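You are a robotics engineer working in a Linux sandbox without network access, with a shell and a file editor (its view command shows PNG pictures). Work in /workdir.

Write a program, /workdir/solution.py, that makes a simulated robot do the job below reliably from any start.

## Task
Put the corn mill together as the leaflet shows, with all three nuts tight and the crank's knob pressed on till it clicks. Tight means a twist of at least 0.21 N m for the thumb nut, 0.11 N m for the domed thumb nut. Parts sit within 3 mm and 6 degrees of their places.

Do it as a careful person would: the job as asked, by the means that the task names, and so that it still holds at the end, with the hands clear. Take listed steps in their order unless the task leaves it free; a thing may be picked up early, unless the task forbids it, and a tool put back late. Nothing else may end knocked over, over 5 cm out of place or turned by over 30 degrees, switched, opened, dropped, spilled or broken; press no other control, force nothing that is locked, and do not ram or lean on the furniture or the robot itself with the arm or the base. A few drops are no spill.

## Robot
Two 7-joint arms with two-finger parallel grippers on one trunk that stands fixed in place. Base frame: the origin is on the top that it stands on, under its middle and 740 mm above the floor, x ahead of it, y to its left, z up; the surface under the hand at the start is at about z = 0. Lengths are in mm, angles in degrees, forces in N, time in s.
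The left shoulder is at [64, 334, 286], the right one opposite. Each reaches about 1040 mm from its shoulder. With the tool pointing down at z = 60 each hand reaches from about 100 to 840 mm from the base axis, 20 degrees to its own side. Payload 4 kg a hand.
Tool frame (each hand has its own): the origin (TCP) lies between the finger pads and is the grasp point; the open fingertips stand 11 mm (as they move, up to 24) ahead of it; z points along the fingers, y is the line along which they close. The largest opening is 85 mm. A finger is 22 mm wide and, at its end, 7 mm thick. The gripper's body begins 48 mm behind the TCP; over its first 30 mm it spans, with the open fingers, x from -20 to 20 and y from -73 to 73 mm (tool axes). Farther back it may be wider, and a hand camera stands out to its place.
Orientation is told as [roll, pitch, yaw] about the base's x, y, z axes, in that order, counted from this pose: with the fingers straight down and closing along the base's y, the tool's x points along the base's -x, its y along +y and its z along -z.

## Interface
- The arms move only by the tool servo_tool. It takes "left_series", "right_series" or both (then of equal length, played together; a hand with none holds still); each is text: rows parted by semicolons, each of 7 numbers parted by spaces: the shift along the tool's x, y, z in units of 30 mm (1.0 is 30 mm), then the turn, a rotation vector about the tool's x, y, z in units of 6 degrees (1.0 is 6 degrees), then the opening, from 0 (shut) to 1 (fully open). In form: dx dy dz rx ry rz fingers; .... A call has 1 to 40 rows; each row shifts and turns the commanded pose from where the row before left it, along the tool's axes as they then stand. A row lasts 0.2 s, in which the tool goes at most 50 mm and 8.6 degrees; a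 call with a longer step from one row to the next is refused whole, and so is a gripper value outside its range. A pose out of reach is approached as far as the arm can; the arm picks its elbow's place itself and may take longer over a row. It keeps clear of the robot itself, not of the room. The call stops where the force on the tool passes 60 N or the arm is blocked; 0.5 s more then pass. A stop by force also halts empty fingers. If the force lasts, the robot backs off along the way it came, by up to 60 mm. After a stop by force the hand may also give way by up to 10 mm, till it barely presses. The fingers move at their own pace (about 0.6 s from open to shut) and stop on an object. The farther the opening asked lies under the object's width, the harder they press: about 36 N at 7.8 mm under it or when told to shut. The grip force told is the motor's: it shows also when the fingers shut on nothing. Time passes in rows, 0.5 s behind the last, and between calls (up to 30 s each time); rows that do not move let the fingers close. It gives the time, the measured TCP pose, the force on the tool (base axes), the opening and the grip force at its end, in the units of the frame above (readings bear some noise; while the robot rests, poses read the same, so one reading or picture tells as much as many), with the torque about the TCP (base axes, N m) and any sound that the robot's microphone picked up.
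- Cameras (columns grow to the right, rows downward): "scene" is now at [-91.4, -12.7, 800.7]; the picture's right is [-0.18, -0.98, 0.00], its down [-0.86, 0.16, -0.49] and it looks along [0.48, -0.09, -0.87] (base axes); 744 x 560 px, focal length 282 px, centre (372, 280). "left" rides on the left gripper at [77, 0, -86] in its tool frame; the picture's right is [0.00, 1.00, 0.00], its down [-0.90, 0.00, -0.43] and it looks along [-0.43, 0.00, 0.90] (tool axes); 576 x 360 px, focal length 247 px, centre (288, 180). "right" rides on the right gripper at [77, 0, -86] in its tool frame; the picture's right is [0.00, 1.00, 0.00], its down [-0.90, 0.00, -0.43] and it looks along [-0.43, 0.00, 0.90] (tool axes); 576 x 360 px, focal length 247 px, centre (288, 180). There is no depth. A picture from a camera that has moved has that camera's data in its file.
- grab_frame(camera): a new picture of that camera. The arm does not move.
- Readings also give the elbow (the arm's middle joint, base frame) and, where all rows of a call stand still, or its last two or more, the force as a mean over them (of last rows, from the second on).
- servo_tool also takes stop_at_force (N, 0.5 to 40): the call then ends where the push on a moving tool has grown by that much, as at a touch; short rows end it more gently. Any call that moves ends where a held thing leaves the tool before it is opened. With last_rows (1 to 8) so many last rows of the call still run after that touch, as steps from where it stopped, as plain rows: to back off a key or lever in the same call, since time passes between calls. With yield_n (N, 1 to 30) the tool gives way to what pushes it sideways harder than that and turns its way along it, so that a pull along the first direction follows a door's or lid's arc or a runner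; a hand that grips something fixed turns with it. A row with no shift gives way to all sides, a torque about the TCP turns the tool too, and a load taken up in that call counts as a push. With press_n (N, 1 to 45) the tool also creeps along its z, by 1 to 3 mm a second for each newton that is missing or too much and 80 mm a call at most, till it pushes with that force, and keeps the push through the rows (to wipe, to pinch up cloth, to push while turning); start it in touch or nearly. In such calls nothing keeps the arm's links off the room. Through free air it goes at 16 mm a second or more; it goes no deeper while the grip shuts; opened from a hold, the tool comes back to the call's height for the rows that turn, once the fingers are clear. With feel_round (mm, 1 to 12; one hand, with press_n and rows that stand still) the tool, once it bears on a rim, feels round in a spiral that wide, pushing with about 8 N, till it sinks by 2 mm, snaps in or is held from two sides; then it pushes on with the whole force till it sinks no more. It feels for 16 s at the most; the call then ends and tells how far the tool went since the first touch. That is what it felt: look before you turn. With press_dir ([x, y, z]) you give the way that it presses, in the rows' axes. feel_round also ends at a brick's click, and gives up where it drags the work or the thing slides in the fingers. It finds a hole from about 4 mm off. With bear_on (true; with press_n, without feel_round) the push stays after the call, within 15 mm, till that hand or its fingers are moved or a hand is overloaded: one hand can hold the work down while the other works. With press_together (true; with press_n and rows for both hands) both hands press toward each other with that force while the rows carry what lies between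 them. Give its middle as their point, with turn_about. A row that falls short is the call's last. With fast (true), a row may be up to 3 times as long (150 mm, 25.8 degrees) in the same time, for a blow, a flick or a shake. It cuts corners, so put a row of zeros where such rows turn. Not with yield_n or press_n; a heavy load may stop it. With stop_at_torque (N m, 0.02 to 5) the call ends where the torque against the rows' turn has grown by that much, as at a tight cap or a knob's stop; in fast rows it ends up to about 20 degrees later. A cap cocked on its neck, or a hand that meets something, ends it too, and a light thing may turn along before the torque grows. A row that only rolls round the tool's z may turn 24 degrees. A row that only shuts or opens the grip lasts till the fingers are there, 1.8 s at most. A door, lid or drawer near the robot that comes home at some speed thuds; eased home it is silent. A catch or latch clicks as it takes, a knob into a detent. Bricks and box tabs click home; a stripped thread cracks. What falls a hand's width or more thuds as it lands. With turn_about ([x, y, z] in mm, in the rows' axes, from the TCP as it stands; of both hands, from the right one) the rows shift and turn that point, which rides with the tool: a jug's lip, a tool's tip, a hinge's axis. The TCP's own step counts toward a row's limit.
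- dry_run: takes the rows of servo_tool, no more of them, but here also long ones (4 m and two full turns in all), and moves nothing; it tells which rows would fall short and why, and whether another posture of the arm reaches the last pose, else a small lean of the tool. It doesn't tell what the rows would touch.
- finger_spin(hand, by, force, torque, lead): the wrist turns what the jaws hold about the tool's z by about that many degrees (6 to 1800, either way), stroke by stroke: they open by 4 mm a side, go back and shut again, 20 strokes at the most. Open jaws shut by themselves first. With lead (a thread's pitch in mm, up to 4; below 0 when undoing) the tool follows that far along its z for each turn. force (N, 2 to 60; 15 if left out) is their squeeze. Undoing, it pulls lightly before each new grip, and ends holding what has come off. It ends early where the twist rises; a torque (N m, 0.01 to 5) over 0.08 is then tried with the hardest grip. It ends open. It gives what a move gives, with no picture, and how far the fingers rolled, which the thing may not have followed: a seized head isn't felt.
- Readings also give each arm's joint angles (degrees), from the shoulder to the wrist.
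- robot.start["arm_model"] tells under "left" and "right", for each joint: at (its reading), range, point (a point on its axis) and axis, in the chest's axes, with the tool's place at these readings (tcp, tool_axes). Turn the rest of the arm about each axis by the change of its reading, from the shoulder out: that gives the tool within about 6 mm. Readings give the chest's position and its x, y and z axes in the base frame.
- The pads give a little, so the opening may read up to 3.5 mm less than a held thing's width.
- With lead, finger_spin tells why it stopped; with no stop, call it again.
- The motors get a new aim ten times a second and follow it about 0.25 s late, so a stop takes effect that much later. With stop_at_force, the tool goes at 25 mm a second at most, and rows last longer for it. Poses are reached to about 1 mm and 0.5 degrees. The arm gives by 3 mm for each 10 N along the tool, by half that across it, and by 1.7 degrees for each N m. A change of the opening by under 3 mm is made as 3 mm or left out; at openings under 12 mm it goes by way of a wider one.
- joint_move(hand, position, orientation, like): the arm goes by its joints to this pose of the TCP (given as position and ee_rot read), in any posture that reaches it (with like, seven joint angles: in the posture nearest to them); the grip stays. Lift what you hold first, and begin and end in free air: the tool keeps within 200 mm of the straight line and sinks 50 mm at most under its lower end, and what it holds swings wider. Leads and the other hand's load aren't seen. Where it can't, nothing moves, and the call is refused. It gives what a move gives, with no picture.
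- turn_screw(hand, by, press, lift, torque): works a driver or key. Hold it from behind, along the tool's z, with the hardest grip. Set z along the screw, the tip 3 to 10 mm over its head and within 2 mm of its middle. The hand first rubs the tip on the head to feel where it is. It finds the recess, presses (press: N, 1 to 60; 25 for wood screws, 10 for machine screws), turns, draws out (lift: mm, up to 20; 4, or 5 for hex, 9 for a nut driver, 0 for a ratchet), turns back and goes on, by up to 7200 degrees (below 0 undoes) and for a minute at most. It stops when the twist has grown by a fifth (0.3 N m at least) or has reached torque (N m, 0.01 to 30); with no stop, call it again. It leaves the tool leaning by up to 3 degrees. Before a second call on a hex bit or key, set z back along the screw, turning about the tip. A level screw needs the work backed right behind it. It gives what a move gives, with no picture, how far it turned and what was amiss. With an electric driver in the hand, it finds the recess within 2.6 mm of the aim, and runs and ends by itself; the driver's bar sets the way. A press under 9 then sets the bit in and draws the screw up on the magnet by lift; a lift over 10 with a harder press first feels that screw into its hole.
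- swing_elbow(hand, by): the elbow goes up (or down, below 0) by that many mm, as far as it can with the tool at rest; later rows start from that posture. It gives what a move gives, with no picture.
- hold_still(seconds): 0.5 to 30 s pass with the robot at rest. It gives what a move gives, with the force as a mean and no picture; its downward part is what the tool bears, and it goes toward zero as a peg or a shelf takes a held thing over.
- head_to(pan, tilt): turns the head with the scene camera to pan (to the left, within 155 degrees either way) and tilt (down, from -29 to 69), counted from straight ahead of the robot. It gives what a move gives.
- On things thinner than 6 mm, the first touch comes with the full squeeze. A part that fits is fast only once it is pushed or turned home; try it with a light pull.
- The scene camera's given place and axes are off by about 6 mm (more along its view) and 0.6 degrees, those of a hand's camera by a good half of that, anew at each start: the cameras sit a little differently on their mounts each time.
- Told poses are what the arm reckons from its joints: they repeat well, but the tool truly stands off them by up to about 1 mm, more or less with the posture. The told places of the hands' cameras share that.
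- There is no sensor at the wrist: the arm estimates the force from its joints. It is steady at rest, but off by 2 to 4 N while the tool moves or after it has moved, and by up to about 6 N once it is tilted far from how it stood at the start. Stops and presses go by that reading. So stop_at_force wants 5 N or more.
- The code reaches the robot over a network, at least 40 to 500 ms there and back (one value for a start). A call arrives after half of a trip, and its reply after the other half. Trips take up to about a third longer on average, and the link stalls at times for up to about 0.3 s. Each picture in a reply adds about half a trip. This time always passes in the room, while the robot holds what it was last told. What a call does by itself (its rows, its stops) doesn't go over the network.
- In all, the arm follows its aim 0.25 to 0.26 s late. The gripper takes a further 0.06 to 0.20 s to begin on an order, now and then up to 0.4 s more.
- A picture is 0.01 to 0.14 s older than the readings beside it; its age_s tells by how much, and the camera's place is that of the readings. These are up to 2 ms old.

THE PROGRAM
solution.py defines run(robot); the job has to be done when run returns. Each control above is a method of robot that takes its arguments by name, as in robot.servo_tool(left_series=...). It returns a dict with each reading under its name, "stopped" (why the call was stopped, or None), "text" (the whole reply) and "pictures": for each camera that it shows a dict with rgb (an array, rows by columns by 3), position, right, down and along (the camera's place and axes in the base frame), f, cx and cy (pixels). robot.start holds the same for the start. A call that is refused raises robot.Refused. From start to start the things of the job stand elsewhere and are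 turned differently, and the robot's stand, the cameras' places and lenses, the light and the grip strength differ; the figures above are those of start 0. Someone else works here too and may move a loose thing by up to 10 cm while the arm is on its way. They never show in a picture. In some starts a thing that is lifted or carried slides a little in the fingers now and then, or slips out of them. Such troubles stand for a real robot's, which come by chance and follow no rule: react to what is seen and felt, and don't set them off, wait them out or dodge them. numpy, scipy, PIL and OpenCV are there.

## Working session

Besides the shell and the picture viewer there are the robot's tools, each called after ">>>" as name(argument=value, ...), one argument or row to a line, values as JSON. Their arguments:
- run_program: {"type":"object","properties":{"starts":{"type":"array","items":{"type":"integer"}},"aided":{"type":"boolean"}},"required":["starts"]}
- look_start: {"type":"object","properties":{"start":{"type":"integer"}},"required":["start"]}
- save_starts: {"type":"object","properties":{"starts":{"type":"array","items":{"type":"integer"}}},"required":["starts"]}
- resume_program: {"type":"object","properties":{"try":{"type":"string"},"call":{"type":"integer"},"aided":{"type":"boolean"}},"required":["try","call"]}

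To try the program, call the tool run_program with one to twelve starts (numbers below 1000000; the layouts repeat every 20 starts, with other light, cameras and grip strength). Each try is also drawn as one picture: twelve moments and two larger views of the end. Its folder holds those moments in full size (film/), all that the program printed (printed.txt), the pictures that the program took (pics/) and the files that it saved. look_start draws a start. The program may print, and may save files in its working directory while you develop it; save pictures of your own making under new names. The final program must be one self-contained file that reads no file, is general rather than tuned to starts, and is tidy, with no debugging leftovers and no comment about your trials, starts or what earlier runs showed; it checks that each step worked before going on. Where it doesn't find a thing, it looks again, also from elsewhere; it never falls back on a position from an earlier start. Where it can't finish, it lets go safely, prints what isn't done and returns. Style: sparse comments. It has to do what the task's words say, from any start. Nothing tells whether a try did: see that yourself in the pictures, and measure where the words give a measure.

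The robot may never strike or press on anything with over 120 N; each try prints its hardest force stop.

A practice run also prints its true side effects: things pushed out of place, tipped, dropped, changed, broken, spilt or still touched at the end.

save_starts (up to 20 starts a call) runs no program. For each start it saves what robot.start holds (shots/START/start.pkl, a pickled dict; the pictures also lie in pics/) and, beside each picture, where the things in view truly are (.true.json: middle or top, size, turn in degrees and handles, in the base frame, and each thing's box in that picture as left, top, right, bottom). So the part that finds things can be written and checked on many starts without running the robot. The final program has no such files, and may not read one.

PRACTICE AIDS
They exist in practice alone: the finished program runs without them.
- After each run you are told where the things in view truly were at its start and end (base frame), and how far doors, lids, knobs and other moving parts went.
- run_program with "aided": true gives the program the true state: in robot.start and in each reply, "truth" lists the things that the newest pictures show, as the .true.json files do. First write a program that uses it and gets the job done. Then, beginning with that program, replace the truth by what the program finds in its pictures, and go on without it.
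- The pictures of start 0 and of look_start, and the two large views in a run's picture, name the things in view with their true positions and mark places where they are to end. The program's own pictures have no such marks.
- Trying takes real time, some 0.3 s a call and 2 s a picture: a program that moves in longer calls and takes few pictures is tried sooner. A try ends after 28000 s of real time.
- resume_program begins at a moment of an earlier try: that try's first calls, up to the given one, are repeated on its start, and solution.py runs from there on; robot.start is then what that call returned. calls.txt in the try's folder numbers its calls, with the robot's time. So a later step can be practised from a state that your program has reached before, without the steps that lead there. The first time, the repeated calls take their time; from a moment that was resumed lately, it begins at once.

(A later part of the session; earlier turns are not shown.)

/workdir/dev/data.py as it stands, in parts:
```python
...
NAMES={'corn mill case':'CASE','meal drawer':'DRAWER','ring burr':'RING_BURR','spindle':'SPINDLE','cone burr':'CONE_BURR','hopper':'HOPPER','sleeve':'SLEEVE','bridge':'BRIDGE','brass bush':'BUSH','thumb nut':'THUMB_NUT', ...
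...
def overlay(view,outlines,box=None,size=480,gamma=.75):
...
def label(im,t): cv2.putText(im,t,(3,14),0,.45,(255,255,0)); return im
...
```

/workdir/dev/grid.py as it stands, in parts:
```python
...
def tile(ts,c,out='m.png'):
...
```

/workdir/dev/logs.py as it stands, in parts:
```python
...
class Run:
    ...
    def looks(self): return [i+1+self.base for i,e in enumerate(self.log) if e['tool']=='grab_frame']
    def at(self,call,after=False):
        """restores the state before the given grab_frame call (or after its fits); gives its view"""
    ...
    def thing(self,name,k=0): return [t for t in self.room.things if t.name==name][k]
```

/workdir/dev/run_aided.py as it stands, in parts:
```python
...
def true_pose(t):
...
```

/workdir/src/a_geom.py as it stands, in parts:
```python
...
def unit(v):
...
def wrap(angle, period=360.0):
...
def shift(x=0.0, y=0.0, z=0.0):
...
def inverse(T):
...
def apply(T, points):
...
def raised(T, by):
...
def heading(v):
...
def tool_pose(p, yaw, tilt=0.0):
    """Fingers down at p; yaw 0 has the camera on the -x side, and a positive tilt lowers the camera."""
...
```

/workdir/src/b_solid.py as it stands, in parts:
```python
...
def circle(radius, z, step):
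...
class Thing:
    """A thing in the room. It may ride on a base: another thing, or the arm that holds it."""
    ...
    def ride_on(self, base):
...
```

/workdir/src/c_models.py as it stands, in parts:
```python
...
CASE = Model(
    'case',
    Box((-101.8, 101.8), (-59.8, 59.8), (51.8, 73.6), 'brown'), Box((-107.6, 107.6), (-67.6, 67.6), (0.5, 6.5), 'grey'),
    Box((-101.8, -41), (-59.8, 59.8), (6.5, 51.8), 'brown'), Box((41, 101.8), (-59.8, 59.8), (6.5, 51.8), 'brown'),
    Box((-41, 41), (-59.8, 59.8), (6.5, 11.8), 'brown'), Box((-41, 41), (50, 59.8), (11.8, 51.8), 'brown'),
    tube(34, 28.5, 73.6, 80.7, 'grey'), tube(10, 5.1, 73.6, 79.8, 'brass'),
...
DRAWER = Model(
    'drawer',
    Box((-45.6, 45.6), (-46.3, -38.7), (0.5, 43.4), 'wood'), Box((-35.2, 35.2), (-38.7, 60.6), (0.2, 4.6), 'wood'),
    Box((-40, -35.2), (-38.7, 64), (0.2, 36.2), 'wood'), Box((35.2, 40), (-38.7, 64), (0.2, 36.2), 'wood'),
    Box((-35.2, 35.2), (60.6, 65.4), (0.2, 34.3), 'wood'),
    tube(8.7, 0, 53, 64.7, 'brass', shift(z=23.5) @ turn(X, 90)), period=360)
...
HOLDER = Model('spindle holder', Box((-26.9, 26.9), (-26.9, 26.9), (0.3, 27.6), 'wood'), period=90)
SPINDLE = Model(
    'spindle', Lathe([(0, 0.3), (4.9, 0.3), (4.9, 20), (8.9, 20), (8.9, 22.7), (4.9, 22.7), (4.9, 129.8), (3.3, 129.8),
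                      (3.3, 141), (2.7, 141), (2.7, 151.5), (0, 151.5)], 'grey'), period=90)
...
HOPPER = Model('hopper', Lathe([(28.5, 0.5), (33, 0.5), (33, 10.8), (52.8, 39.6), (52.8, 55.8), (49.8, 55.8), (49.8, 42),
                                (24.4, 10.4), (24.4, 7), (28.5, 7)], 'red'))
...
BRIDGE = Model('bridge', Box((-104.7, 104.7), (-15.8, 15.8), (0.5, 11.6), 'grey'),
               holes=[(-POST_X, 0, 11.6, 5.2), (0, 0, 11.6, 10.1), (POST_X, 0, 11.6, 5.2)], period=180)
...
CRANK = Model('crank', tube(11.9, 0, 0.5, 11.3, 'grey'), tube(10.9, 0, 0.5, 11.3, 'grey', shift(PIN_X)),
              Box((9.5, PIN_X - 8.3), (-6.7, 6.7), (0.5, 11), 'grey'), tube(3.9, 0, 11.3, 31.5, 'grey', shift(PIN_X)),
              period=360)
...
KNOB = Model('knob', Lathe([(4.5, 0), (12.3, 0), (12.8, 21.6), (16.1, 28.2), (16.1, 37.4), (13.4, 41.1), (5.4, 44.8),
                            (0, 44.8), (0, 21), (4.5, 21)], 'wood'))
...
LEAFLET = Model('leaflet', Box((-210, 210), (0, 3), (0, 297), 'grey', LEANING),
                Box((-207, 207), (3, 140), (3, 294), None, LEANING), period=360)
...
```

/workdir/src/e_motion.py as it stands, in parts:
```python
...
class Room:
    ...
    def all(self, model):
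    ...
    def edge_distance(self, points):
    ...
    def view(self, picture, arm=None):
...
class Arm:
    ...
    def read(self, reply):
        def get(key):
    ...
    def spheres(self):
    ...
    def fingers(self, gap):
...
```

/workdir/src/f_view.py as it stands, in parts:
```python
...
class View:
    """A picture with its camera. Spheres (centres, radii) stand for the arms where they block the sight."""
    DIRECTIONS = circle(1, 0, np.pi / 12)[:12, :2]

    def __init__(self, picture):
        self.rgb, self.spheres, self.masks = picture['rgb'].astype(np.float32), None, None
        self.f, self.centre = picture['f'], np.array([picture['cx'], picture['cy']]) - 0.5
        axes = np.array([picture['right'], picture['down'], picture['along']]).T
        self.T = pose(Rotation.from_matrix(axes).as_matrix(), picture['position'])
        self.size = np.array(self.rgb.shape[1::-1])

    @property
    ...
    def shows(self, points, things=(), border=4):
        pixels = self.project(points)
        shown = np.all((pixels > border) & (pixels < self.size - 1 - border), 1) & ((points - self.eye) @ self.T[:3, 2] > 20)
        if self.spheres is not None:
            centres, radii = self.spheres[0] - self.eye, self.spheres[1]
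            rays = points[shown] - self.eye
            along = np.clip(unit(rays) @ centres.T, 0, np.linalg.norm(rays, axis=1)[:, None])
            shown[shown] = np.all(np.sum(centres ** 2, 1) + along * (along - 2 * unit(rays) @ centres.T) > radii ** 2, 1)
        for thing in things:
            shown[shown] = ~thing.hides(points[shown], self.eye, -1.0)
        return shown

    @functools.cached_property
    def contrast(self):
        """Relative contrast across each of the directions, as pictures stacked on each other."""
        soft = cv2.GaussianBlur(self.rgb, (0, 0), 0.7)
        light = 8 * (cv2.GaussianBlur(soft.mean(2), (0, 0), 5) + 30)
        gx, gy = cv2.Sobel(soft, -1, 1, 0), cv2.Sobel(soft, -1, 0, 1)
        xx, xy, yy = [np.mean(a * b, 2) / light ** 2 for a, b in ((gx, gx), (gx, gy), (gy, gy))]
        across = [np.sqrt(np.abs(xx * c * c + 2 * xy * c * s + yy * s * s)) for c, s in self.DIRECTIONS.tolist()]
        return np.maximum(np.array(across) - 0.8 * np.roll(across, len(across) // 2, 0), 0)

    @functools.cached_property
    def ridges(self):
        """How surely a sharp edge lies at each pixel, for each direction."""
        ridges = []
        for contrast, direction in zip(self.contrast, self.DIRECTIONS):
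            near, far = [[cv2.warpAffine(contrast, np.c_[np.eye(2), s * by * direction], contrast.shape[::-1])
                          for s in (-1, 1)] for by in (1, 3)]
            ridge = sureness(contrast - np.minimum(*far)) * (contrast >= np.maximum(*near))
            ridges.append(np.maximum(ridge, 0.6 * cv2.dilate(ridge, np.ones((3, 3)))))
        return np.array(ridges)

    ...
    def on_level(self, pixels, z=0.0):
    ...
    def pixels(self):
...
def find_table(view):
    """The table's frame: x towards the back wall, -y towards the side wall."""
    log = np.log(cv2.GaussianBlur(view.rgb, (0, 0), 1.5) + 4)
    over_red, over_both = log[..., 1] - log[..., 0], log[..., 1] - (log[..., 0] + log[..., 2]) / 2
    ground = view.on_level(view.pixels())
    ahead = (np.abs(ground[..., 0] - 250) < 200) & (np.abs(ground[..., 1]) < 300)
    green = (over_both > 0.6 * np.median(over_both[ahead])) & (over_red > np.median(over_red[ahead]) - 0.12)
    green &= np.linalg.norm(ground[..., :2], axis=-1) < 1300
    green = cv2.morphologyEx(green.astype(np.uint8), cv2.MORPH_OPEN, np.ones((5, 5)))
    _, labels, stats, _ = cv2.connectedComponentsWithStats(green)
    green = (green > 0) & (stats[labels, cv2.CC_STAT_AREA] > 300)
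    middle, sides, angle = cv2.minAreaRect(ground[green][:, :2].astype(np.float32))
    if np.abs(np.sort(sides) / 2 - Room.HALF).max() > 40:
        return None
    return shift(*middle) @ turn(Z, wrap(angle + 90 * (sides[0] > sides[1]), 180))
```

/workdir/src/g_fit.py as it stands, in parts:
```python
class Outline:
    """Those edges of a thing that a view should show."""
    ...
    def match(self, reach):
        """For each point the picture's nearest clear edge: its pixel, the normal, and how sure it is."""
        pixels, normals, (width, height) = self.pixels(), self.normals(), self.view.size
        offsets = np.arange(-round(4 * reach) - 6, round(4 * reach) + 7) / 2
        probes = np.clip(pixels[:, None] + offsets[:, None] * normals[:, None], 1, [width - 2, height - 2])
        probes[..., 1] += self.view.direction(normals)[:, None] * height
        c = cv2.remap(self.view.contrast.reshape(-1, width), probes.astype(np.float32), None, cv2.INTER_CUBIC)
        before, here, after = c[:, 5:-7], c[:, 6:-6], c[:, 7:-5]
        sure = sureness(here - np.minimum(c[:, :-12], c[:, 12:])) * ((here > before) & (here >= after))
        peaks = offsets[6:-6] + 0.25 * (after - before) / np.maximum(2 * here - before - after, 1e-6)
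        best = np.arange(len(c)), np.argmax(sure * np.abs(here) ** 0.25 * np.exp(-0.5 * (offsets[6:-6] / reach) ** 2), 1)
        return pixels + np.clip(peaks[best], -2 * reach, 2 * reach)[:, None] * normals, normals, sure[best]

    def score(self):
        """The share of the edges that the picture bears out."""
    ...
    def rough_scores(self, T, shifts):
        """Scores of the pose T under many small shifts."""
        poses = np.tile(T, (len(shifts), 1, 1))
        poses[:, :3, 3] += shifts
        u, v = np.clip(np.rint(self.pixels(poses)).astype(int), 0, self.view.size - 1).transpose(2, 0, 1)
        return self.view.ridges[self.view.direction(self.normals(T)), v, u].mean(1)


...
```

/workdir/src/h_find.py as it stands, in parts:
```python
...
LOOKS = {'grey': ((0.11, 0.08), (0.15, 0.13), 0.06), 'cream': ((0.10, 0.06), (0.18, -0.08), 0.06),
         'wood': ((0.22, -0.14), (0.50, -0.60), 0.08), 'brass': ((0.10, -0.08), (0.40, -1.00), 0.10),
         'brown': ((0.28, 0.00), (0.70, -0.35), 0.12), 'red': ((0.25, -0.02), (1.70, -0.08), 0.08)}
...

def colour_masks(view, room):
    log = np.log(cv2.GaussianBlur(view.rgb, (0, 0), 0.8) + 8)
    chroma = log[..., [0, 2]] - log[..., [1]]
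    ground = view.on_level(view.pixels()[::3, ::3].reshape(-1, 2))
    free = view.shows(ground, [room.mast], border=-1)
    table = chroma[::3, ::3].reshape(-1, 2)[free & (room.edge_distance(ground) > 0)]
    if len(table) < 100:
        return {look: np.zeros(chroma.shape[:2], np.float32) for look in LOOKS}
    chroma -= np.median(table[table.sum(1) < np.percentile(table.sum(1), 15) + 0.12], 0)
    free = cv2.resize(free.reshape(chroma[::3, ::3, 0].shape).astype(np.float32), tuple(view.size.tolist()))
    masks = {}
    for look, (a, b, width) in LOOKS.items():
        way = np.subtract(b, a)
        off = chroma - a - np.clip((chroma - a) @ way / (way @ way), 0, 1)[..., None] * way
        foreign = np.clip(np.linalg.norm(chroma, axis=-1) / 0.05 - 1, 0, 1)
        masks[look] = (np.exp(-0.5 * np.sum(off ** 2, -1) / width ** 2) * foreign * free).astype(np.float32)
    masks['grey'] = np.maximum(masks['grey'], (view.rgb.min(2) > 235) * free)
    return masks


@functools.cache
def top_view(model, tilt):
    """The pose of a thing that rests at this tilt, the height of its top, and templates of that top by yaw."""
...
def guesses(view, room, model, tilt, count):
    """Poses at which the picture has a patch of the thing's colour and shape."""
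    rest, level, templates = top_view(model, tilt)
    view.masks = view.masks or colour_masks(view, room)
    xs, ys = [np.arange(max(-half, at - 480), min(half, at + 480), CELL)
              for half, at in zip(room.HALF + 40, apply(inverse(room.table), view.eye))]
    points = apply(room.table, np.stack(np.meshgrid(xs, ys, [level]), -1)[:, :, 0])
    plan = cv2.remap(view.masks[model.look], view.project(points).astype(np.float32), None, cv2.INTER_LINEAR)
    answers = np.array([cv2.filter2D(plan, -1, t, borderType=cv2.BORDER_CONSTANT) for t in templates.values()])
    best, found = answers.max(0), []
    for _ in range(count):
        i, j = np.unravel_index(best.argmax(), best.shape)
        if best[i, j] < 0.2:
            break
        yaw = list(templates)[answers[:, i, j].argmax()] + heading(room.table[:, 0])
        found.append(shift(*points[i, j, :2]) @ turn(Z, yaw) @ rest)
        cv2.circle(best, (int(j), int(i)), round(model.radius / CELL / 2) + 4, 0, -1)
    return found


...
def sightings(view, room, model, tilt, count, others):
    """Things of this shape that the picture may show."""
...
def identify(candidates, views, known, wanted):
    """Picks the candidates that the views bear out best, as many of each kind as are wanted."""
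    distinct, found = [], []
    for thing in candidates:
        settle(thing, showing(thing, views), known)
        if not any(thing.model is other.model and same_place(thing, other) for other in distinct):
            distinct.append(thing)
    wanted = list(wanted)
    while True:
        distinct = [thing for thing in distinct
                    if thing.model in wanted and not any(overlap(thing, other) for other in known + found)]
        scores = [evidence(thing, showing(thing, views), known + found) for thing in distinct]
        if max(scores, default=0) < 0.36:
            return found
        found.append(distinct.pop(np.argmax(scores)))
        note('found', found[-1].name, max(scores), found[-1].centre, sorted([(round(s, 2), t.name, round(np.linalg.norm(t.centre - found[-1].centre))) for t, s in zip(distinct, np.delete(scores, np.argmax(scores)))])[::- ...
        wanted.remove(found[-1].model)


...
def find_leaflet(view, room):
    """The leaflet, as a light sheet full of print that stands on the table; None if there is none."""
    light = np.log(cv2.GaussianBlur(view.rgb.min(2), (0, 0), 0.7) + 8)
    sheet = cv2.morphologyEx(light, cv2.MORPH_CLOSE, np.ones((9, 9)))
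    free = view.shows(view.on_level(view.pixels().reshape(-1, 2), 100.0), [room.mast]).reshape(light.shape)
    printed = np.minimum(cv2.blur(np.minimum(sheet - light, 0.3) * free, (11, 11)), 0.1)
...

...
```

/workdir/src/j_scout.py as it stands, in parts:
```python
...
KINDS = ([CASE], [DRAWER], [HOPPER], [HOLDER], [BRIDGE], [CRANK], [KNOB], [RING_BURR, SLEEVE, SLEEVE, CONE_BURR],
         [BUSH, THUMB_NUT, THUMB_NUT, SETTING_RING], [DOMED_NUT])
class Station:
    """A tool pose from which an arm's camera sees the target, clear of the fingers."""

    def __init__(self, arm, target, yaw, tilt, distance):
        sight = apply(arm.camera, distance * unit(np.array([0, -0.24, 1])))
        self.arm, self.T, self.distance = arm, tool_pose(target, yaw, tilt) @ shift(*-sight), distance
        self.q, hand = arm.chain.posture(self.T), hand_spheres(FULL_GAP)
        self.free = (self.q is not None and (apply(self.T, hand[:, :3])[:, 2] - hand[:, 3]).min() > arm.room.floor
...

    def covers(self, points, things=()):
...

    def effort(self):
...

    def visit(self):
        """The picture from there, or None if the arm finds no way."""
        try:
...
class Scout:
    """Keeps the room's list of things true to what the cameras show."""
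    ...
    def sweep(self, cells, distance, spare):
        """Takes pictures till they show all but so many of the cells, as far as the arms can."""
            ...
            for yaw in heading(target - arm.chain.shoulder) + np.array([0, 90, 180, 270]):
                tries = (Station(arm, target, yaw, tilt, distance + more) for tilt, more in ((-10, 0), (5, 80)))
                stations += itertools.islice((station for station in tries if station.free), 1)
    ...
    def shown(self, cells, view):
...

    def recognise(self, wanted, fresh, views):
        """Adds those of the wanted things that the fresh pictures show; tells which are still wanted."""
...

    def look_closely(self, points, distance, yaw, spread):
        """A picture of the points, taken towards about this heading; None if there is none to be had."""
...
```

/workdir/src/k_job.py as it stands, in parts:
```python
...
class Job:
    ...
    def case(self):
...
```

```bash
cd /workdir; export OMP_NUM_THREADS=1 OPENBLAS_NUM_THREADS=1
python - <<'E'
s=open('src/f_view.py').read()
s=s.replace("self.rgb, self.spheres, self.masks = picture['rgb'].astype(np.float32), None, None","self.rgb, self.spheres, self.masks = picture['rgb'], None, None")
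s=s.replace("""        if self.spheres is not None:
            centres, radii = self.spheres[0] - self.eye, self.spheres[1]
            rays = points[shown] - self.eye
            along = np.clip(unit(rays) @ centres.T, 0, np.linalg.norm(rays, axis=1)[:, None])
            shown[shown] = np.all(np.sum(centres ** 2, 1) + along * (along - 2 * unit(rays) @ centres.T) > radii ** 2, 1)
""","""        for some in np.array_split(np.flatnonzero(shown), len(points) // 2000 + 1) if self.spheres else ():
            centres, radii, rays = self.spheres[0] - self.eye, self.spheres[1], points[some] - self.eye
            towards = unit(rays) @ centres.T
            along = np.clip(towards, 0, np.linalg.norm(rays, axis=1)[:, None])
            shown[some] = np.all(np.sum(centres ** 2, 1) + along * (along - 2 * towards) > radii ** 2, 1)
""")
s=s.replace('''    @functools.cached_property
    def contrast(self):
        """Relative contrast across each of the directions, as pictures stacked on each other."""
        soft = cv2.GaussianBlur(self.rgb, (0, 0), 0.7)
''','''    def soft(self, blur):
        return cv2.GaussianBlur(self.rgb.astype(np.float32), (0, 0), blur)

    def unblocked(self, things, z):
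        """For every third pixel, whether its sight reaches that level."""
        ground = self.on_level(self.pixels()[::3, ::3], z)
        return self.shows(ground.reshape(-1, 3), things, -1).reshape(ground.shape[:2])

    def full_size(self, picture):
        return cv2.resize(picture.astype(np.float32), tuple(self.size.tolist()))

    @functools.cached_property
    def contrast(self):
        """Relative contrast across each of the directions, in units of 1 / SCALE."""
        soft = self.soft(0.7)
''')
s=s.replace("return np.maximum(np.array(across) - 0.8 * np.roll(across, len(across) // 2, 0), 0)",
"return np.array([np.clip((a - 0.8 * across[i - 6]) * self.SCALE, 0, 65535) for i, a in enumerate(across)], np.uint16)")
s=s.replace("    DIRECTIONS = circle(1, 0, np.pi / 12)[:12, :2]\n","    DIRECTIONS, SCALE = circle(1, 0, np.pi / 12)[:12, :2], 50000\n")
s=s.replace('''each pixel, for each direction."""
        ridges = []
        for contrast, direction in zip(self.contrast, self.DIRECTIONS):
''','''each pixel (0 to 255), for each direction."""
        ridges = []
        for counts, direction in zip(self.contrast, self.DIRECTIONS):
            contrast = counts.astype(np.float32) / self.SCALE
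''')
s=s.replace("ridges.append(np.maximum(ridge, 0.6 * cv2.dilate(ridge, np.ones((3, 3)))))","ridges.append((255 * np.maximum(ridge, 0.6 * cv2.dilate(ridge, np.ones((3, 3))))).astype(np.uint8))")
s=s.replace("np.log(cv2.GaussianBlur(view.rgb, (0, 0), 1.5) + 4)","np.log(view.soft(1.5) + 4)")
open('src/f_view.py','w').write(s)
s=open('src/g_fit.py').read()
s=s.replace("probes.astype(np.float32), None, cv2.INTER_CUBIC)\n","probes.astype(np.float32), None, cv2.INTER_CUBIC) / View.SCALE\n")
s=s.replace("v, u].mean(1)","v, u].mean(1) / 255")
open('src/g_fit.py','w').write(s)
s=open('src/h_find.py').read()
i,j=s.index('def colour_masks'),s.index('@functools.cache\ndef top_view')
s=s[:i]+'''def colour_masks(view, room):
    """For each look, how well each pixel has it (0 to 255)."""
    log = np.log(view.soft(0.8) + 8)
    chroma, free = log[..., [0, 2]] - log[..., [1]], view.unblocked([room.mast], 0.0)
    table = chroma[::3, ::3][free & (room.edge_distance(view.on_level(view.pixels()[::3, ::3])) > 0)]
    if len(table) < 100:
        return {look: np.zeros(chroma.shape[:2], np.uint8) for look in LOOKS}
    chroma -= np.median(table[table.sum(1) < np.percentile(table.sum(1), 15) + 0.12], 0)
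    foreign, masks = np.clip(np.linalg.norm(chroma, axis=-1) / 0.05 - 1, 0, 1), {}
    for look, (a, b, width) in LOOKS.items():
        way = np.subtract(b, a)
        off = chroma - a - np.clip((chroma - a) @ way / (way @ way), 0, 1)[..., None] * way
        masks[look] = np.exp(-0.5 * np.sum(off ** 2, -1) / width ** 2) * foreign
    masks['grey'] = np.maximum(masks['grey'], view.rgb.min(2) > 235)
    return {look: (255 * mask * view.full_size(free)).astype(np.uint8) for look, mask in masks.items()}


'''+s[j:]
s=s.replace("None, cv2.INTER_LINEAR)\n    answers","None, cv2.INTER_LINEAR) / np.float32(255)\n    answers")
s=s.replace("np.log(cv2.GaussianBlur(view.rgb.min(2), (0, 0), 0.7) + 8)","np.log(view.soft(0.7).min(2) + 8)")
s=s.replace("view.shows(view.on_level(view.pixels().reshape(-1, 2), 100.0), [room.mast]).reshape(light.shape)","view.full_size(view.unblocked([room.mast], 100.0))")
s=s.replace("sorted([(round(s, 2), t.name,","sorted([(round(float(s), 2), t.name,").replace("[::-1][:4])","[::-1][:2])")
open('src/h_find.py','w').write(s)
E
cat > dev/svy.py <<'E'
exec(open('/workdir/dev/logs.py').read())
def note(*a): print(*[round(float(x),2) if isinstance(x,(float,np.floating)) else x for x in a])
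def truth_things(R):
    things=[]
    for e in [dict(reply=R.d['start'])]+R.log:
        for t in e['reply'].get('truth') or []:
            if t['name'] not in NAMES or any(o.t['name']==t['name'] and np.linalg.norm(np.array(o.t['centre'])-t['centre'])<10 for o in things): continue
            th=Thing(globals()[NAMES[t['name']]],true_pose(t)); th.t=t; things.append(th)
            if t['name']=='spindle':
                h=Thing(HOLDER,raised(th.T,-8)); h.t=dict(t,name='holder'); things.append(h); th.ride_on(h)
    return things
def survey_views(R):
    """hand views after the calibration; leaves the room in its last state"""
    return [R.at(c) for c in R.looks() if c>11]
E
cat > /tmp/a.py <<'E'
exec(open('dev/svy.py').read())
import resource
R=Run('012_start3'); V=survey_views(R); things=truth_things(R); room=R.room
crank=[t for t in things if t.model is CRANK][0]; known=[t for t in room.things if t.model in(CASE,DRAWER,HOPPER,HOLDER,SPINDLE,BRIDGE,LEAFLET)]
ims=[]
for v in V:
    o=Outline(v,crank,known)
    if o.share>.3:
        G=[Thing(CRANK,T) for T in guesses(v,room,CRANK,0,4)]
        S=sightings(v,room,CRANK,0,2,known)
        print(round(o.score(),2),[round(np.linalg.norm(g.centre-crank.centre)) for g in G],[round(np.linalg.norm(g.centre-crank.centre)) for g in S])
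        im=overlay(v,[o],size=300); px=o.pixels(); rgb=v.rgb; v.rgb=np.dstack([v.masks['grey']]*3)
        ims+=[im,overlay(v,[],(px.min(0)-8,px.max(0)+8),size=300)]; v.rgb=rgb
tile(ims[:12],6); print(resource.getrusage(0).ru_maxrss/1000)
E
python /tmp/a.py; ls -la runs/012_start3/log.pkl
```

```text
0.76 [577, 493, 431, 539] []
0.69 [313, 242, 448, 228] []
0.65 [4, 31, 127, 123] [1, 1, 25, 16]
0.63 [1, 133, 269, 267] [1, 2]
0.65 [615, 564, 653, 367] []
0.65 [4, 135, 183, 196] [1, 1]
0.45 [4, 131, 491, 601] [2, 2, 139, 126]
223.22
-rw-r--r-- 1 agent agent 20813891 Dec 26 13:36 runs/012_start3/log.pkl
```

View /workdir/m.png

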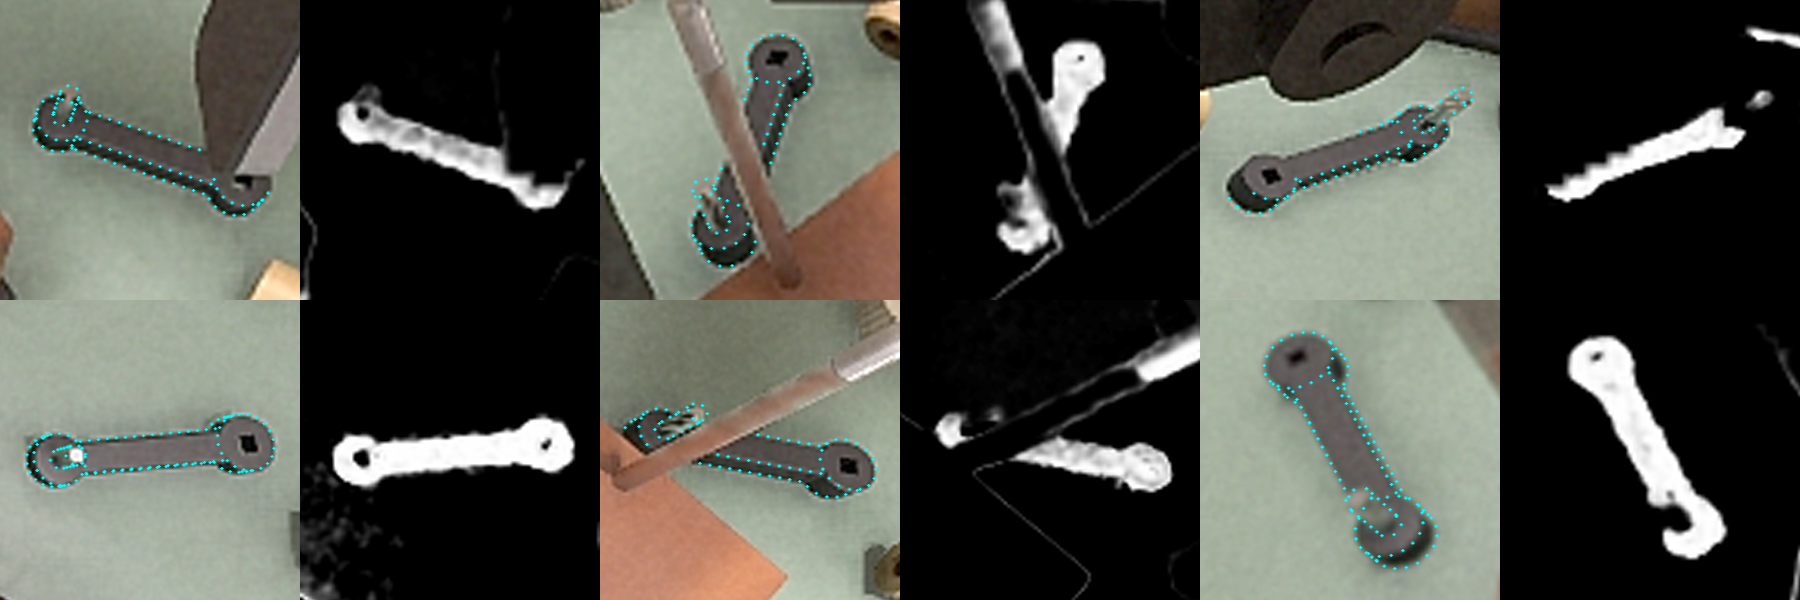

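```bash
cd /workdir; export OMP_NUM_THREADS=1 OPENBLAS_NUM_THREADS=1
cat > /tmp/a.py <<'E'
exec(open('dev/svy.py').read())
ims=[]
for s in (3,5,6,7,8):
    R=Run(f'012_start{s}'); things=truth_things(R); case=[t for t in things if t.model is CASE][0]
    print(s,[l.strip() for l in open(R.dir+'/notes.txt') if 'side' in l or 'wanted' in l or 'leaflet' in l])
    for c in R.looks()[-2:]:
        v=R.at(c); im=(255*(v.rgb/255)**.75).astype('u1')[::1].copy()
        ims.append(label(cv2.resize(im,(480,300),interpolation=cv2.INTER_AREA),'%d %s'%(s,apply(inverse(case.T),v.eye).round())))
cv2.imwrite('m.png',np.vstack([np.hstack((ims+[ims[0]*0]*2)[i:i+4]) for i in (0,4,8)])[...,::-1])
E
python /tmp/a.py
```

```text
3 ['[11 11s] leaflet 0.22', "[30 51s] still wanted ['crank']", "[45 106s] still wanted ['crank']", "[62 158s] still wanted ['crank']", '[62 158s] leaflet (0.6530909990950802, 0.3149078726968174)', '[64 166s] side -1 left', '[66 176s] side 1 left']
5 ['[11 13s] leaflet 0.22', '[31 55s] still wanted []', '[31 55s] leaflet (0.5180275809010267, 0.46219931271477666)', '[33 83s] side -1 left', '[36 91s] side 1 right']
6 ['[11 13s] leaflet 0.22', '[32 66s] still wanted []', '[32 66s] leaflet (0.44829627616003515, 0.45010615711252655)', '[34 91s] side -1 left', '[37 100s] side 1 right']
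7 ['[12 17s] leaflet 0.2', '[30 66s] still wanted []', '[30 66s] leaflet (0.5071835074017627, 0.3824130879345603)', '[33 94s] side -1 right', '[36 101s] side 1 left']
8 ['[11 11s] leaflet 0.22', '[31 52s] still wanted []', '[31 52s] leaflet (0.4203384866362571, 0.3973509933774834)', '[34 88s] side -1 left', '[37 95s] side 1 right']
```

View /workdir/m.png

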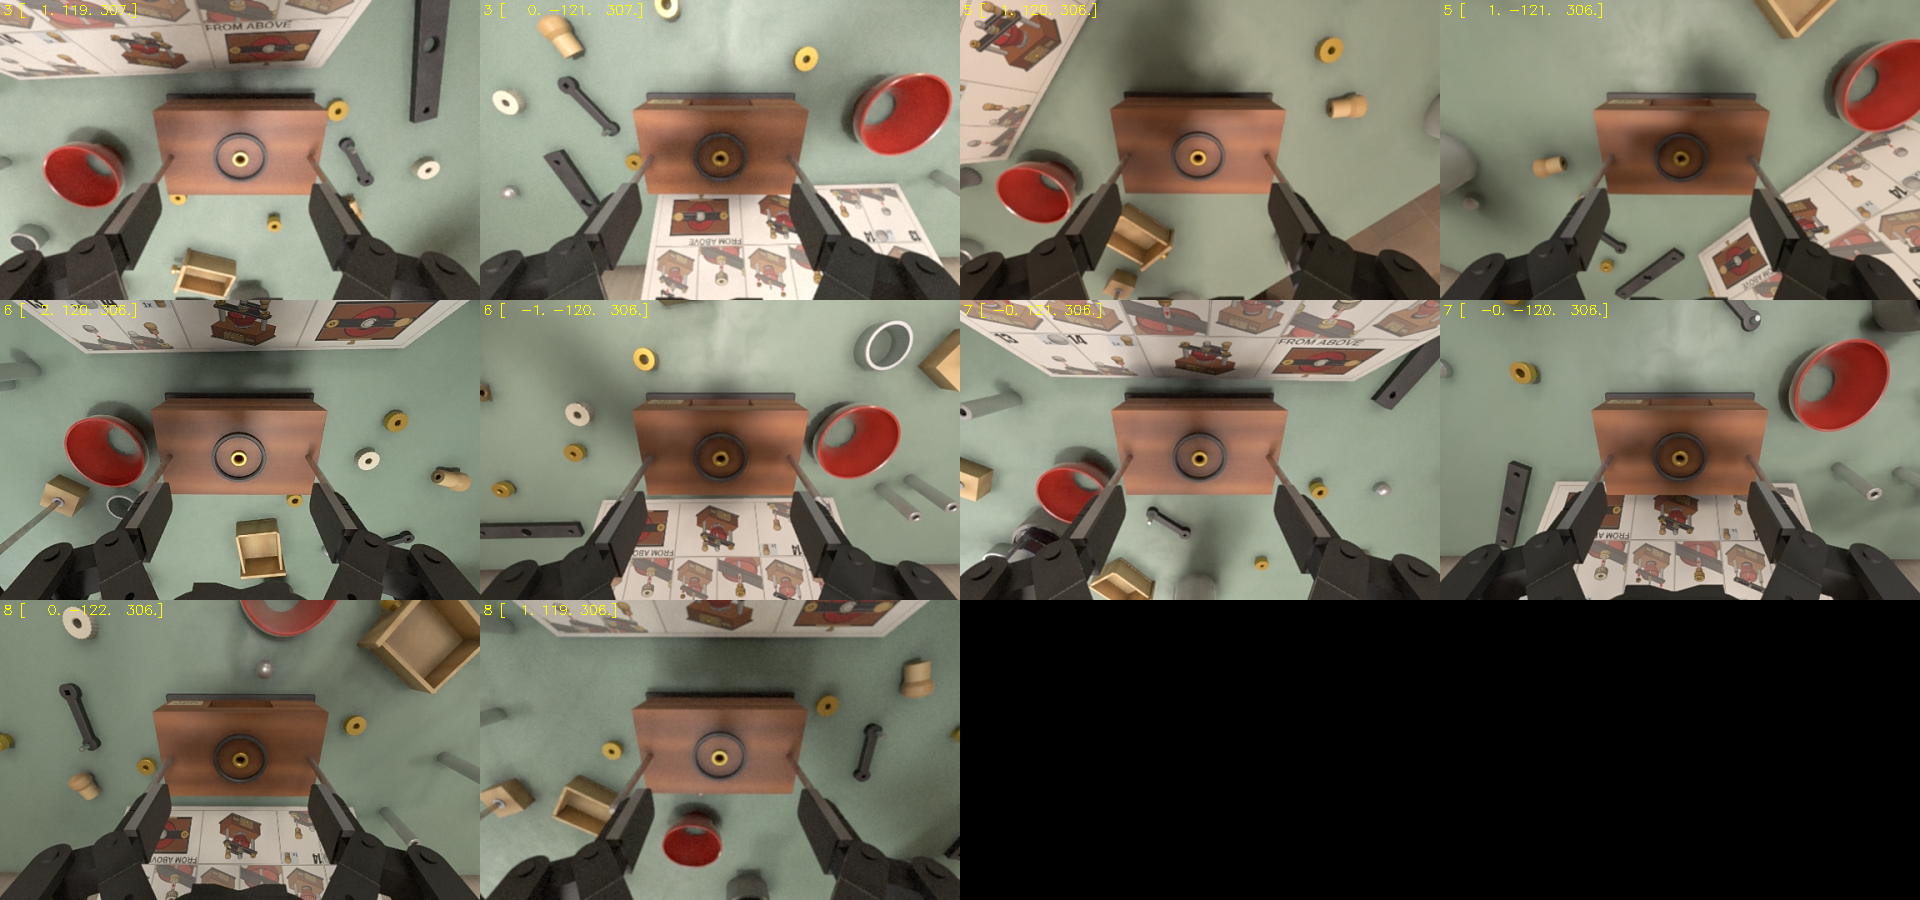

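```bash
cd /workdir; export OMP_NUM_THREADS=1 OPENBLAS_NUM_THREADS=1
python - <<'E'
s=open('src/j_scout.py').read()
s=s.replace('''    """A tool pose from which an arm's camera sees the target, clear of the fingers."""

    def __init__(self, arm, target, yaw, tilt, distance):
        sight = apply(arm.camera, distance * unit(np.array([0, -0.24, 1])))
        self.arm, self.T, self.distance = arm, tool_pose(target, yaw, tilt) @ shift(*-sight), distance
''','''    """A tool pose from which an arm's camera sees the target clear of the fingers, slanting towards the yaw."""

    def __init__(self, arm, target, yaw, slant, distance):
        sight = apply(arm.camera, distance * unit(np.array([0, -0.24, 1])))
        self.arm, self.T, self.distance = arm, tool_pose(target, yaw, slant - 12) @ shift(*-sight), distance
''')
s=s.replace("tries = (Station(arm, target, yaw, tilt, distance + more) for tilt, more in ((-10, 0), (5, 80)))","tries = (Station(arm, target, yaw, slant, distance + more) for slant, more in ((5, 0), (20, 80), (-20, 80)))")
i,j=s.index('    def recognise'),s.index('    def look_closely')
s=s[:i]+'''    def recognise(self, wanted, views, sighted):
        """Adds those of the wanted things that the pictures show to the room; gives them."""
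        room, found = self.room, []
        for kind in KINDS:
            models = [model for model in wanted if model in kind]
            pairs = list(itertools.product(dict.fromkeys(models), views))
            for model, view in pairs:
                if (model, view) not in sighted:
                    count = kind.count(model) + (1 if model.radius > 55 else 3)
                    sighted[model, view] = sightings(view, room, model, 83 if model is KNOB else 0, count, room.things + found)
            found += identify([thing for pair in pairs for thing in sighted[pair]], views, room.things + found, models)
            found += [Thing(SPINDLE, shift(z=8), thing) for thing in found if thing.model is HOLDER and HOLDER in kind]
        return found

    def search(self, wanted):
        """Looks the table over, ever more closely, till the wanted things are found; gives the pictures."""
        room, views, sighted, found = self.room, [], {}, []
        for times, distance, spare in (1, 400, 60), (1, 360, 10), (2, 330, 30):
            cells = self.cells[np.all([thing.distance(self.cells) > 8 for thing in room.things] + [self.cells[:, 2] > 0], 0)]
            cells = cells[sum((self.shown(cells, view) for view in views), np.zeros(len(cells))) < times]
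            views += self.sweep(cells, distance, spare)
            room.things = [thing for thing in room.things if thing not in found]
            found = self.recognise(wanted, views, sighted)
            room.things += found
            note('found', len(found), 'of', len(wanted))
            if sum(thing.base is None for thing in found) == len(wanted):
                break
        return views

    def look_closely(self, points, distance, yaw, spread):
        """A slanting picture of the points, taken towards about this heading; None if there is none to be had."""
        options = [(abs(by) / 30 + abs(abs(slant) - 40) / 10, Station(arm, points.mean(0), yaw + by + 180 * (slant < 0), slant, distance))
                   for arm in self.free_arms for by in range(-spread, spread + 1, 15) for slant in (40, 25, -25, -40)]
        options = [(cost + station.effort() - 6 * station.covers(points, self.room.things).mean(), station)
                   for cost, station in options if station.free]
        return next(filter(None, (station.visit() for _, station in sorted(options, key=lambda pair: pair[0])[:4])), None)
'''
open('src/j_scout.py','w').write(s)
E
cat > /tmp/a.py <<'E'
exec(open('dev/svy.py').read())
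import resource
for s in (3,6,7,8):
    R=Run(f'012_start{s}'); V=survey_views(R)[:-2]; things=truth_things(R); room=R.room
    room.things=room.all(LEAFLET); sc=Scout(room); t0=time.time(); note=lambda *a:0
    F=sc.recognise([m for k in KINDS for m in k],V,{})
    out=[]
    for f in F:
        t=min([t for t in things if t.model is f.model],key=lambda t:np.linalg.norm(t.centre-f.centre))
        out.append('%s %.1f%s'%(f.name[:6],np.linalg.norm(t.centre-f.centre),'/%d'%wrap(heading((inverse(t.T)@f.T)[:,0]),f.model.period) if f.model.period else ''))
    print(s,len(V),'%.0fs'%(time.time()-t0),', '.join(out),resource.getrusage(0).ru_maxrss//1000,'leaflet',[(inverse(t.T)@room.things[0].T)[:2,3] for t in things if t.model is LEAFLET])
E
python /tmp/a.py; python dev/build.py scout 0
```

```text
3 21 62s case 0.6/-179, drawer 0.4/0, hopper 0.3, spindl 1.6/0, spindl 1.6/0, bridge 1.2/0, crank 0.5/0, knob 0.5, sleeve 1.2, cone b 1.2, sleeve 1.3, ring b 1.5, thumb  0.7, settin 0.7, bush 0.7, thumb  0.6, domed  2.8 399 leaflet []
6 9 24s case 0.7/179, drawer 0.6/0, hopper 0.9, spindl 0.9/0, spindl 0.9/0, bridge 1.3/0, crank 0.3/0, knob 1.0, cone b 0.8, sleeve 0.9, sleeve 0.5, ring b 0.4, bush 0.7, thumb  0.7, settin 0.9, thumb  0.6, domed  0.9 410 leaflet [array([ 0.24, -1.12])]
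7 8 20s case 0.3/179, drawer 1.1/0, hopper 1.1, spindl 0.4/0, spindl 0.4/0, bridge 0.2/0, crank 0.2/0, knob 1.3, cone b 0.5, sleeve 0.6, sleeve 0.8, ring b 0.6, thumb  0.6, bush 0.5, thumb  0.6, settin 0.9, domed  1.2 410 leaflet [array([-0.03,  0.08])]
8 10 23s case 1.4/0, drawer 1.5/0, hopper 1.3, spindl 1.3/0, spindl 1.3/0, bridge 0.4/0, crank 1.2/0, knob 1.7, cone b 1.6, ring b 1.2, sleeve 0.6, sleeve 0.8, bush 1.6, settin 1.2, thumb  2.1, thumb  0.9, domed  1.2 410 leaflet []
```

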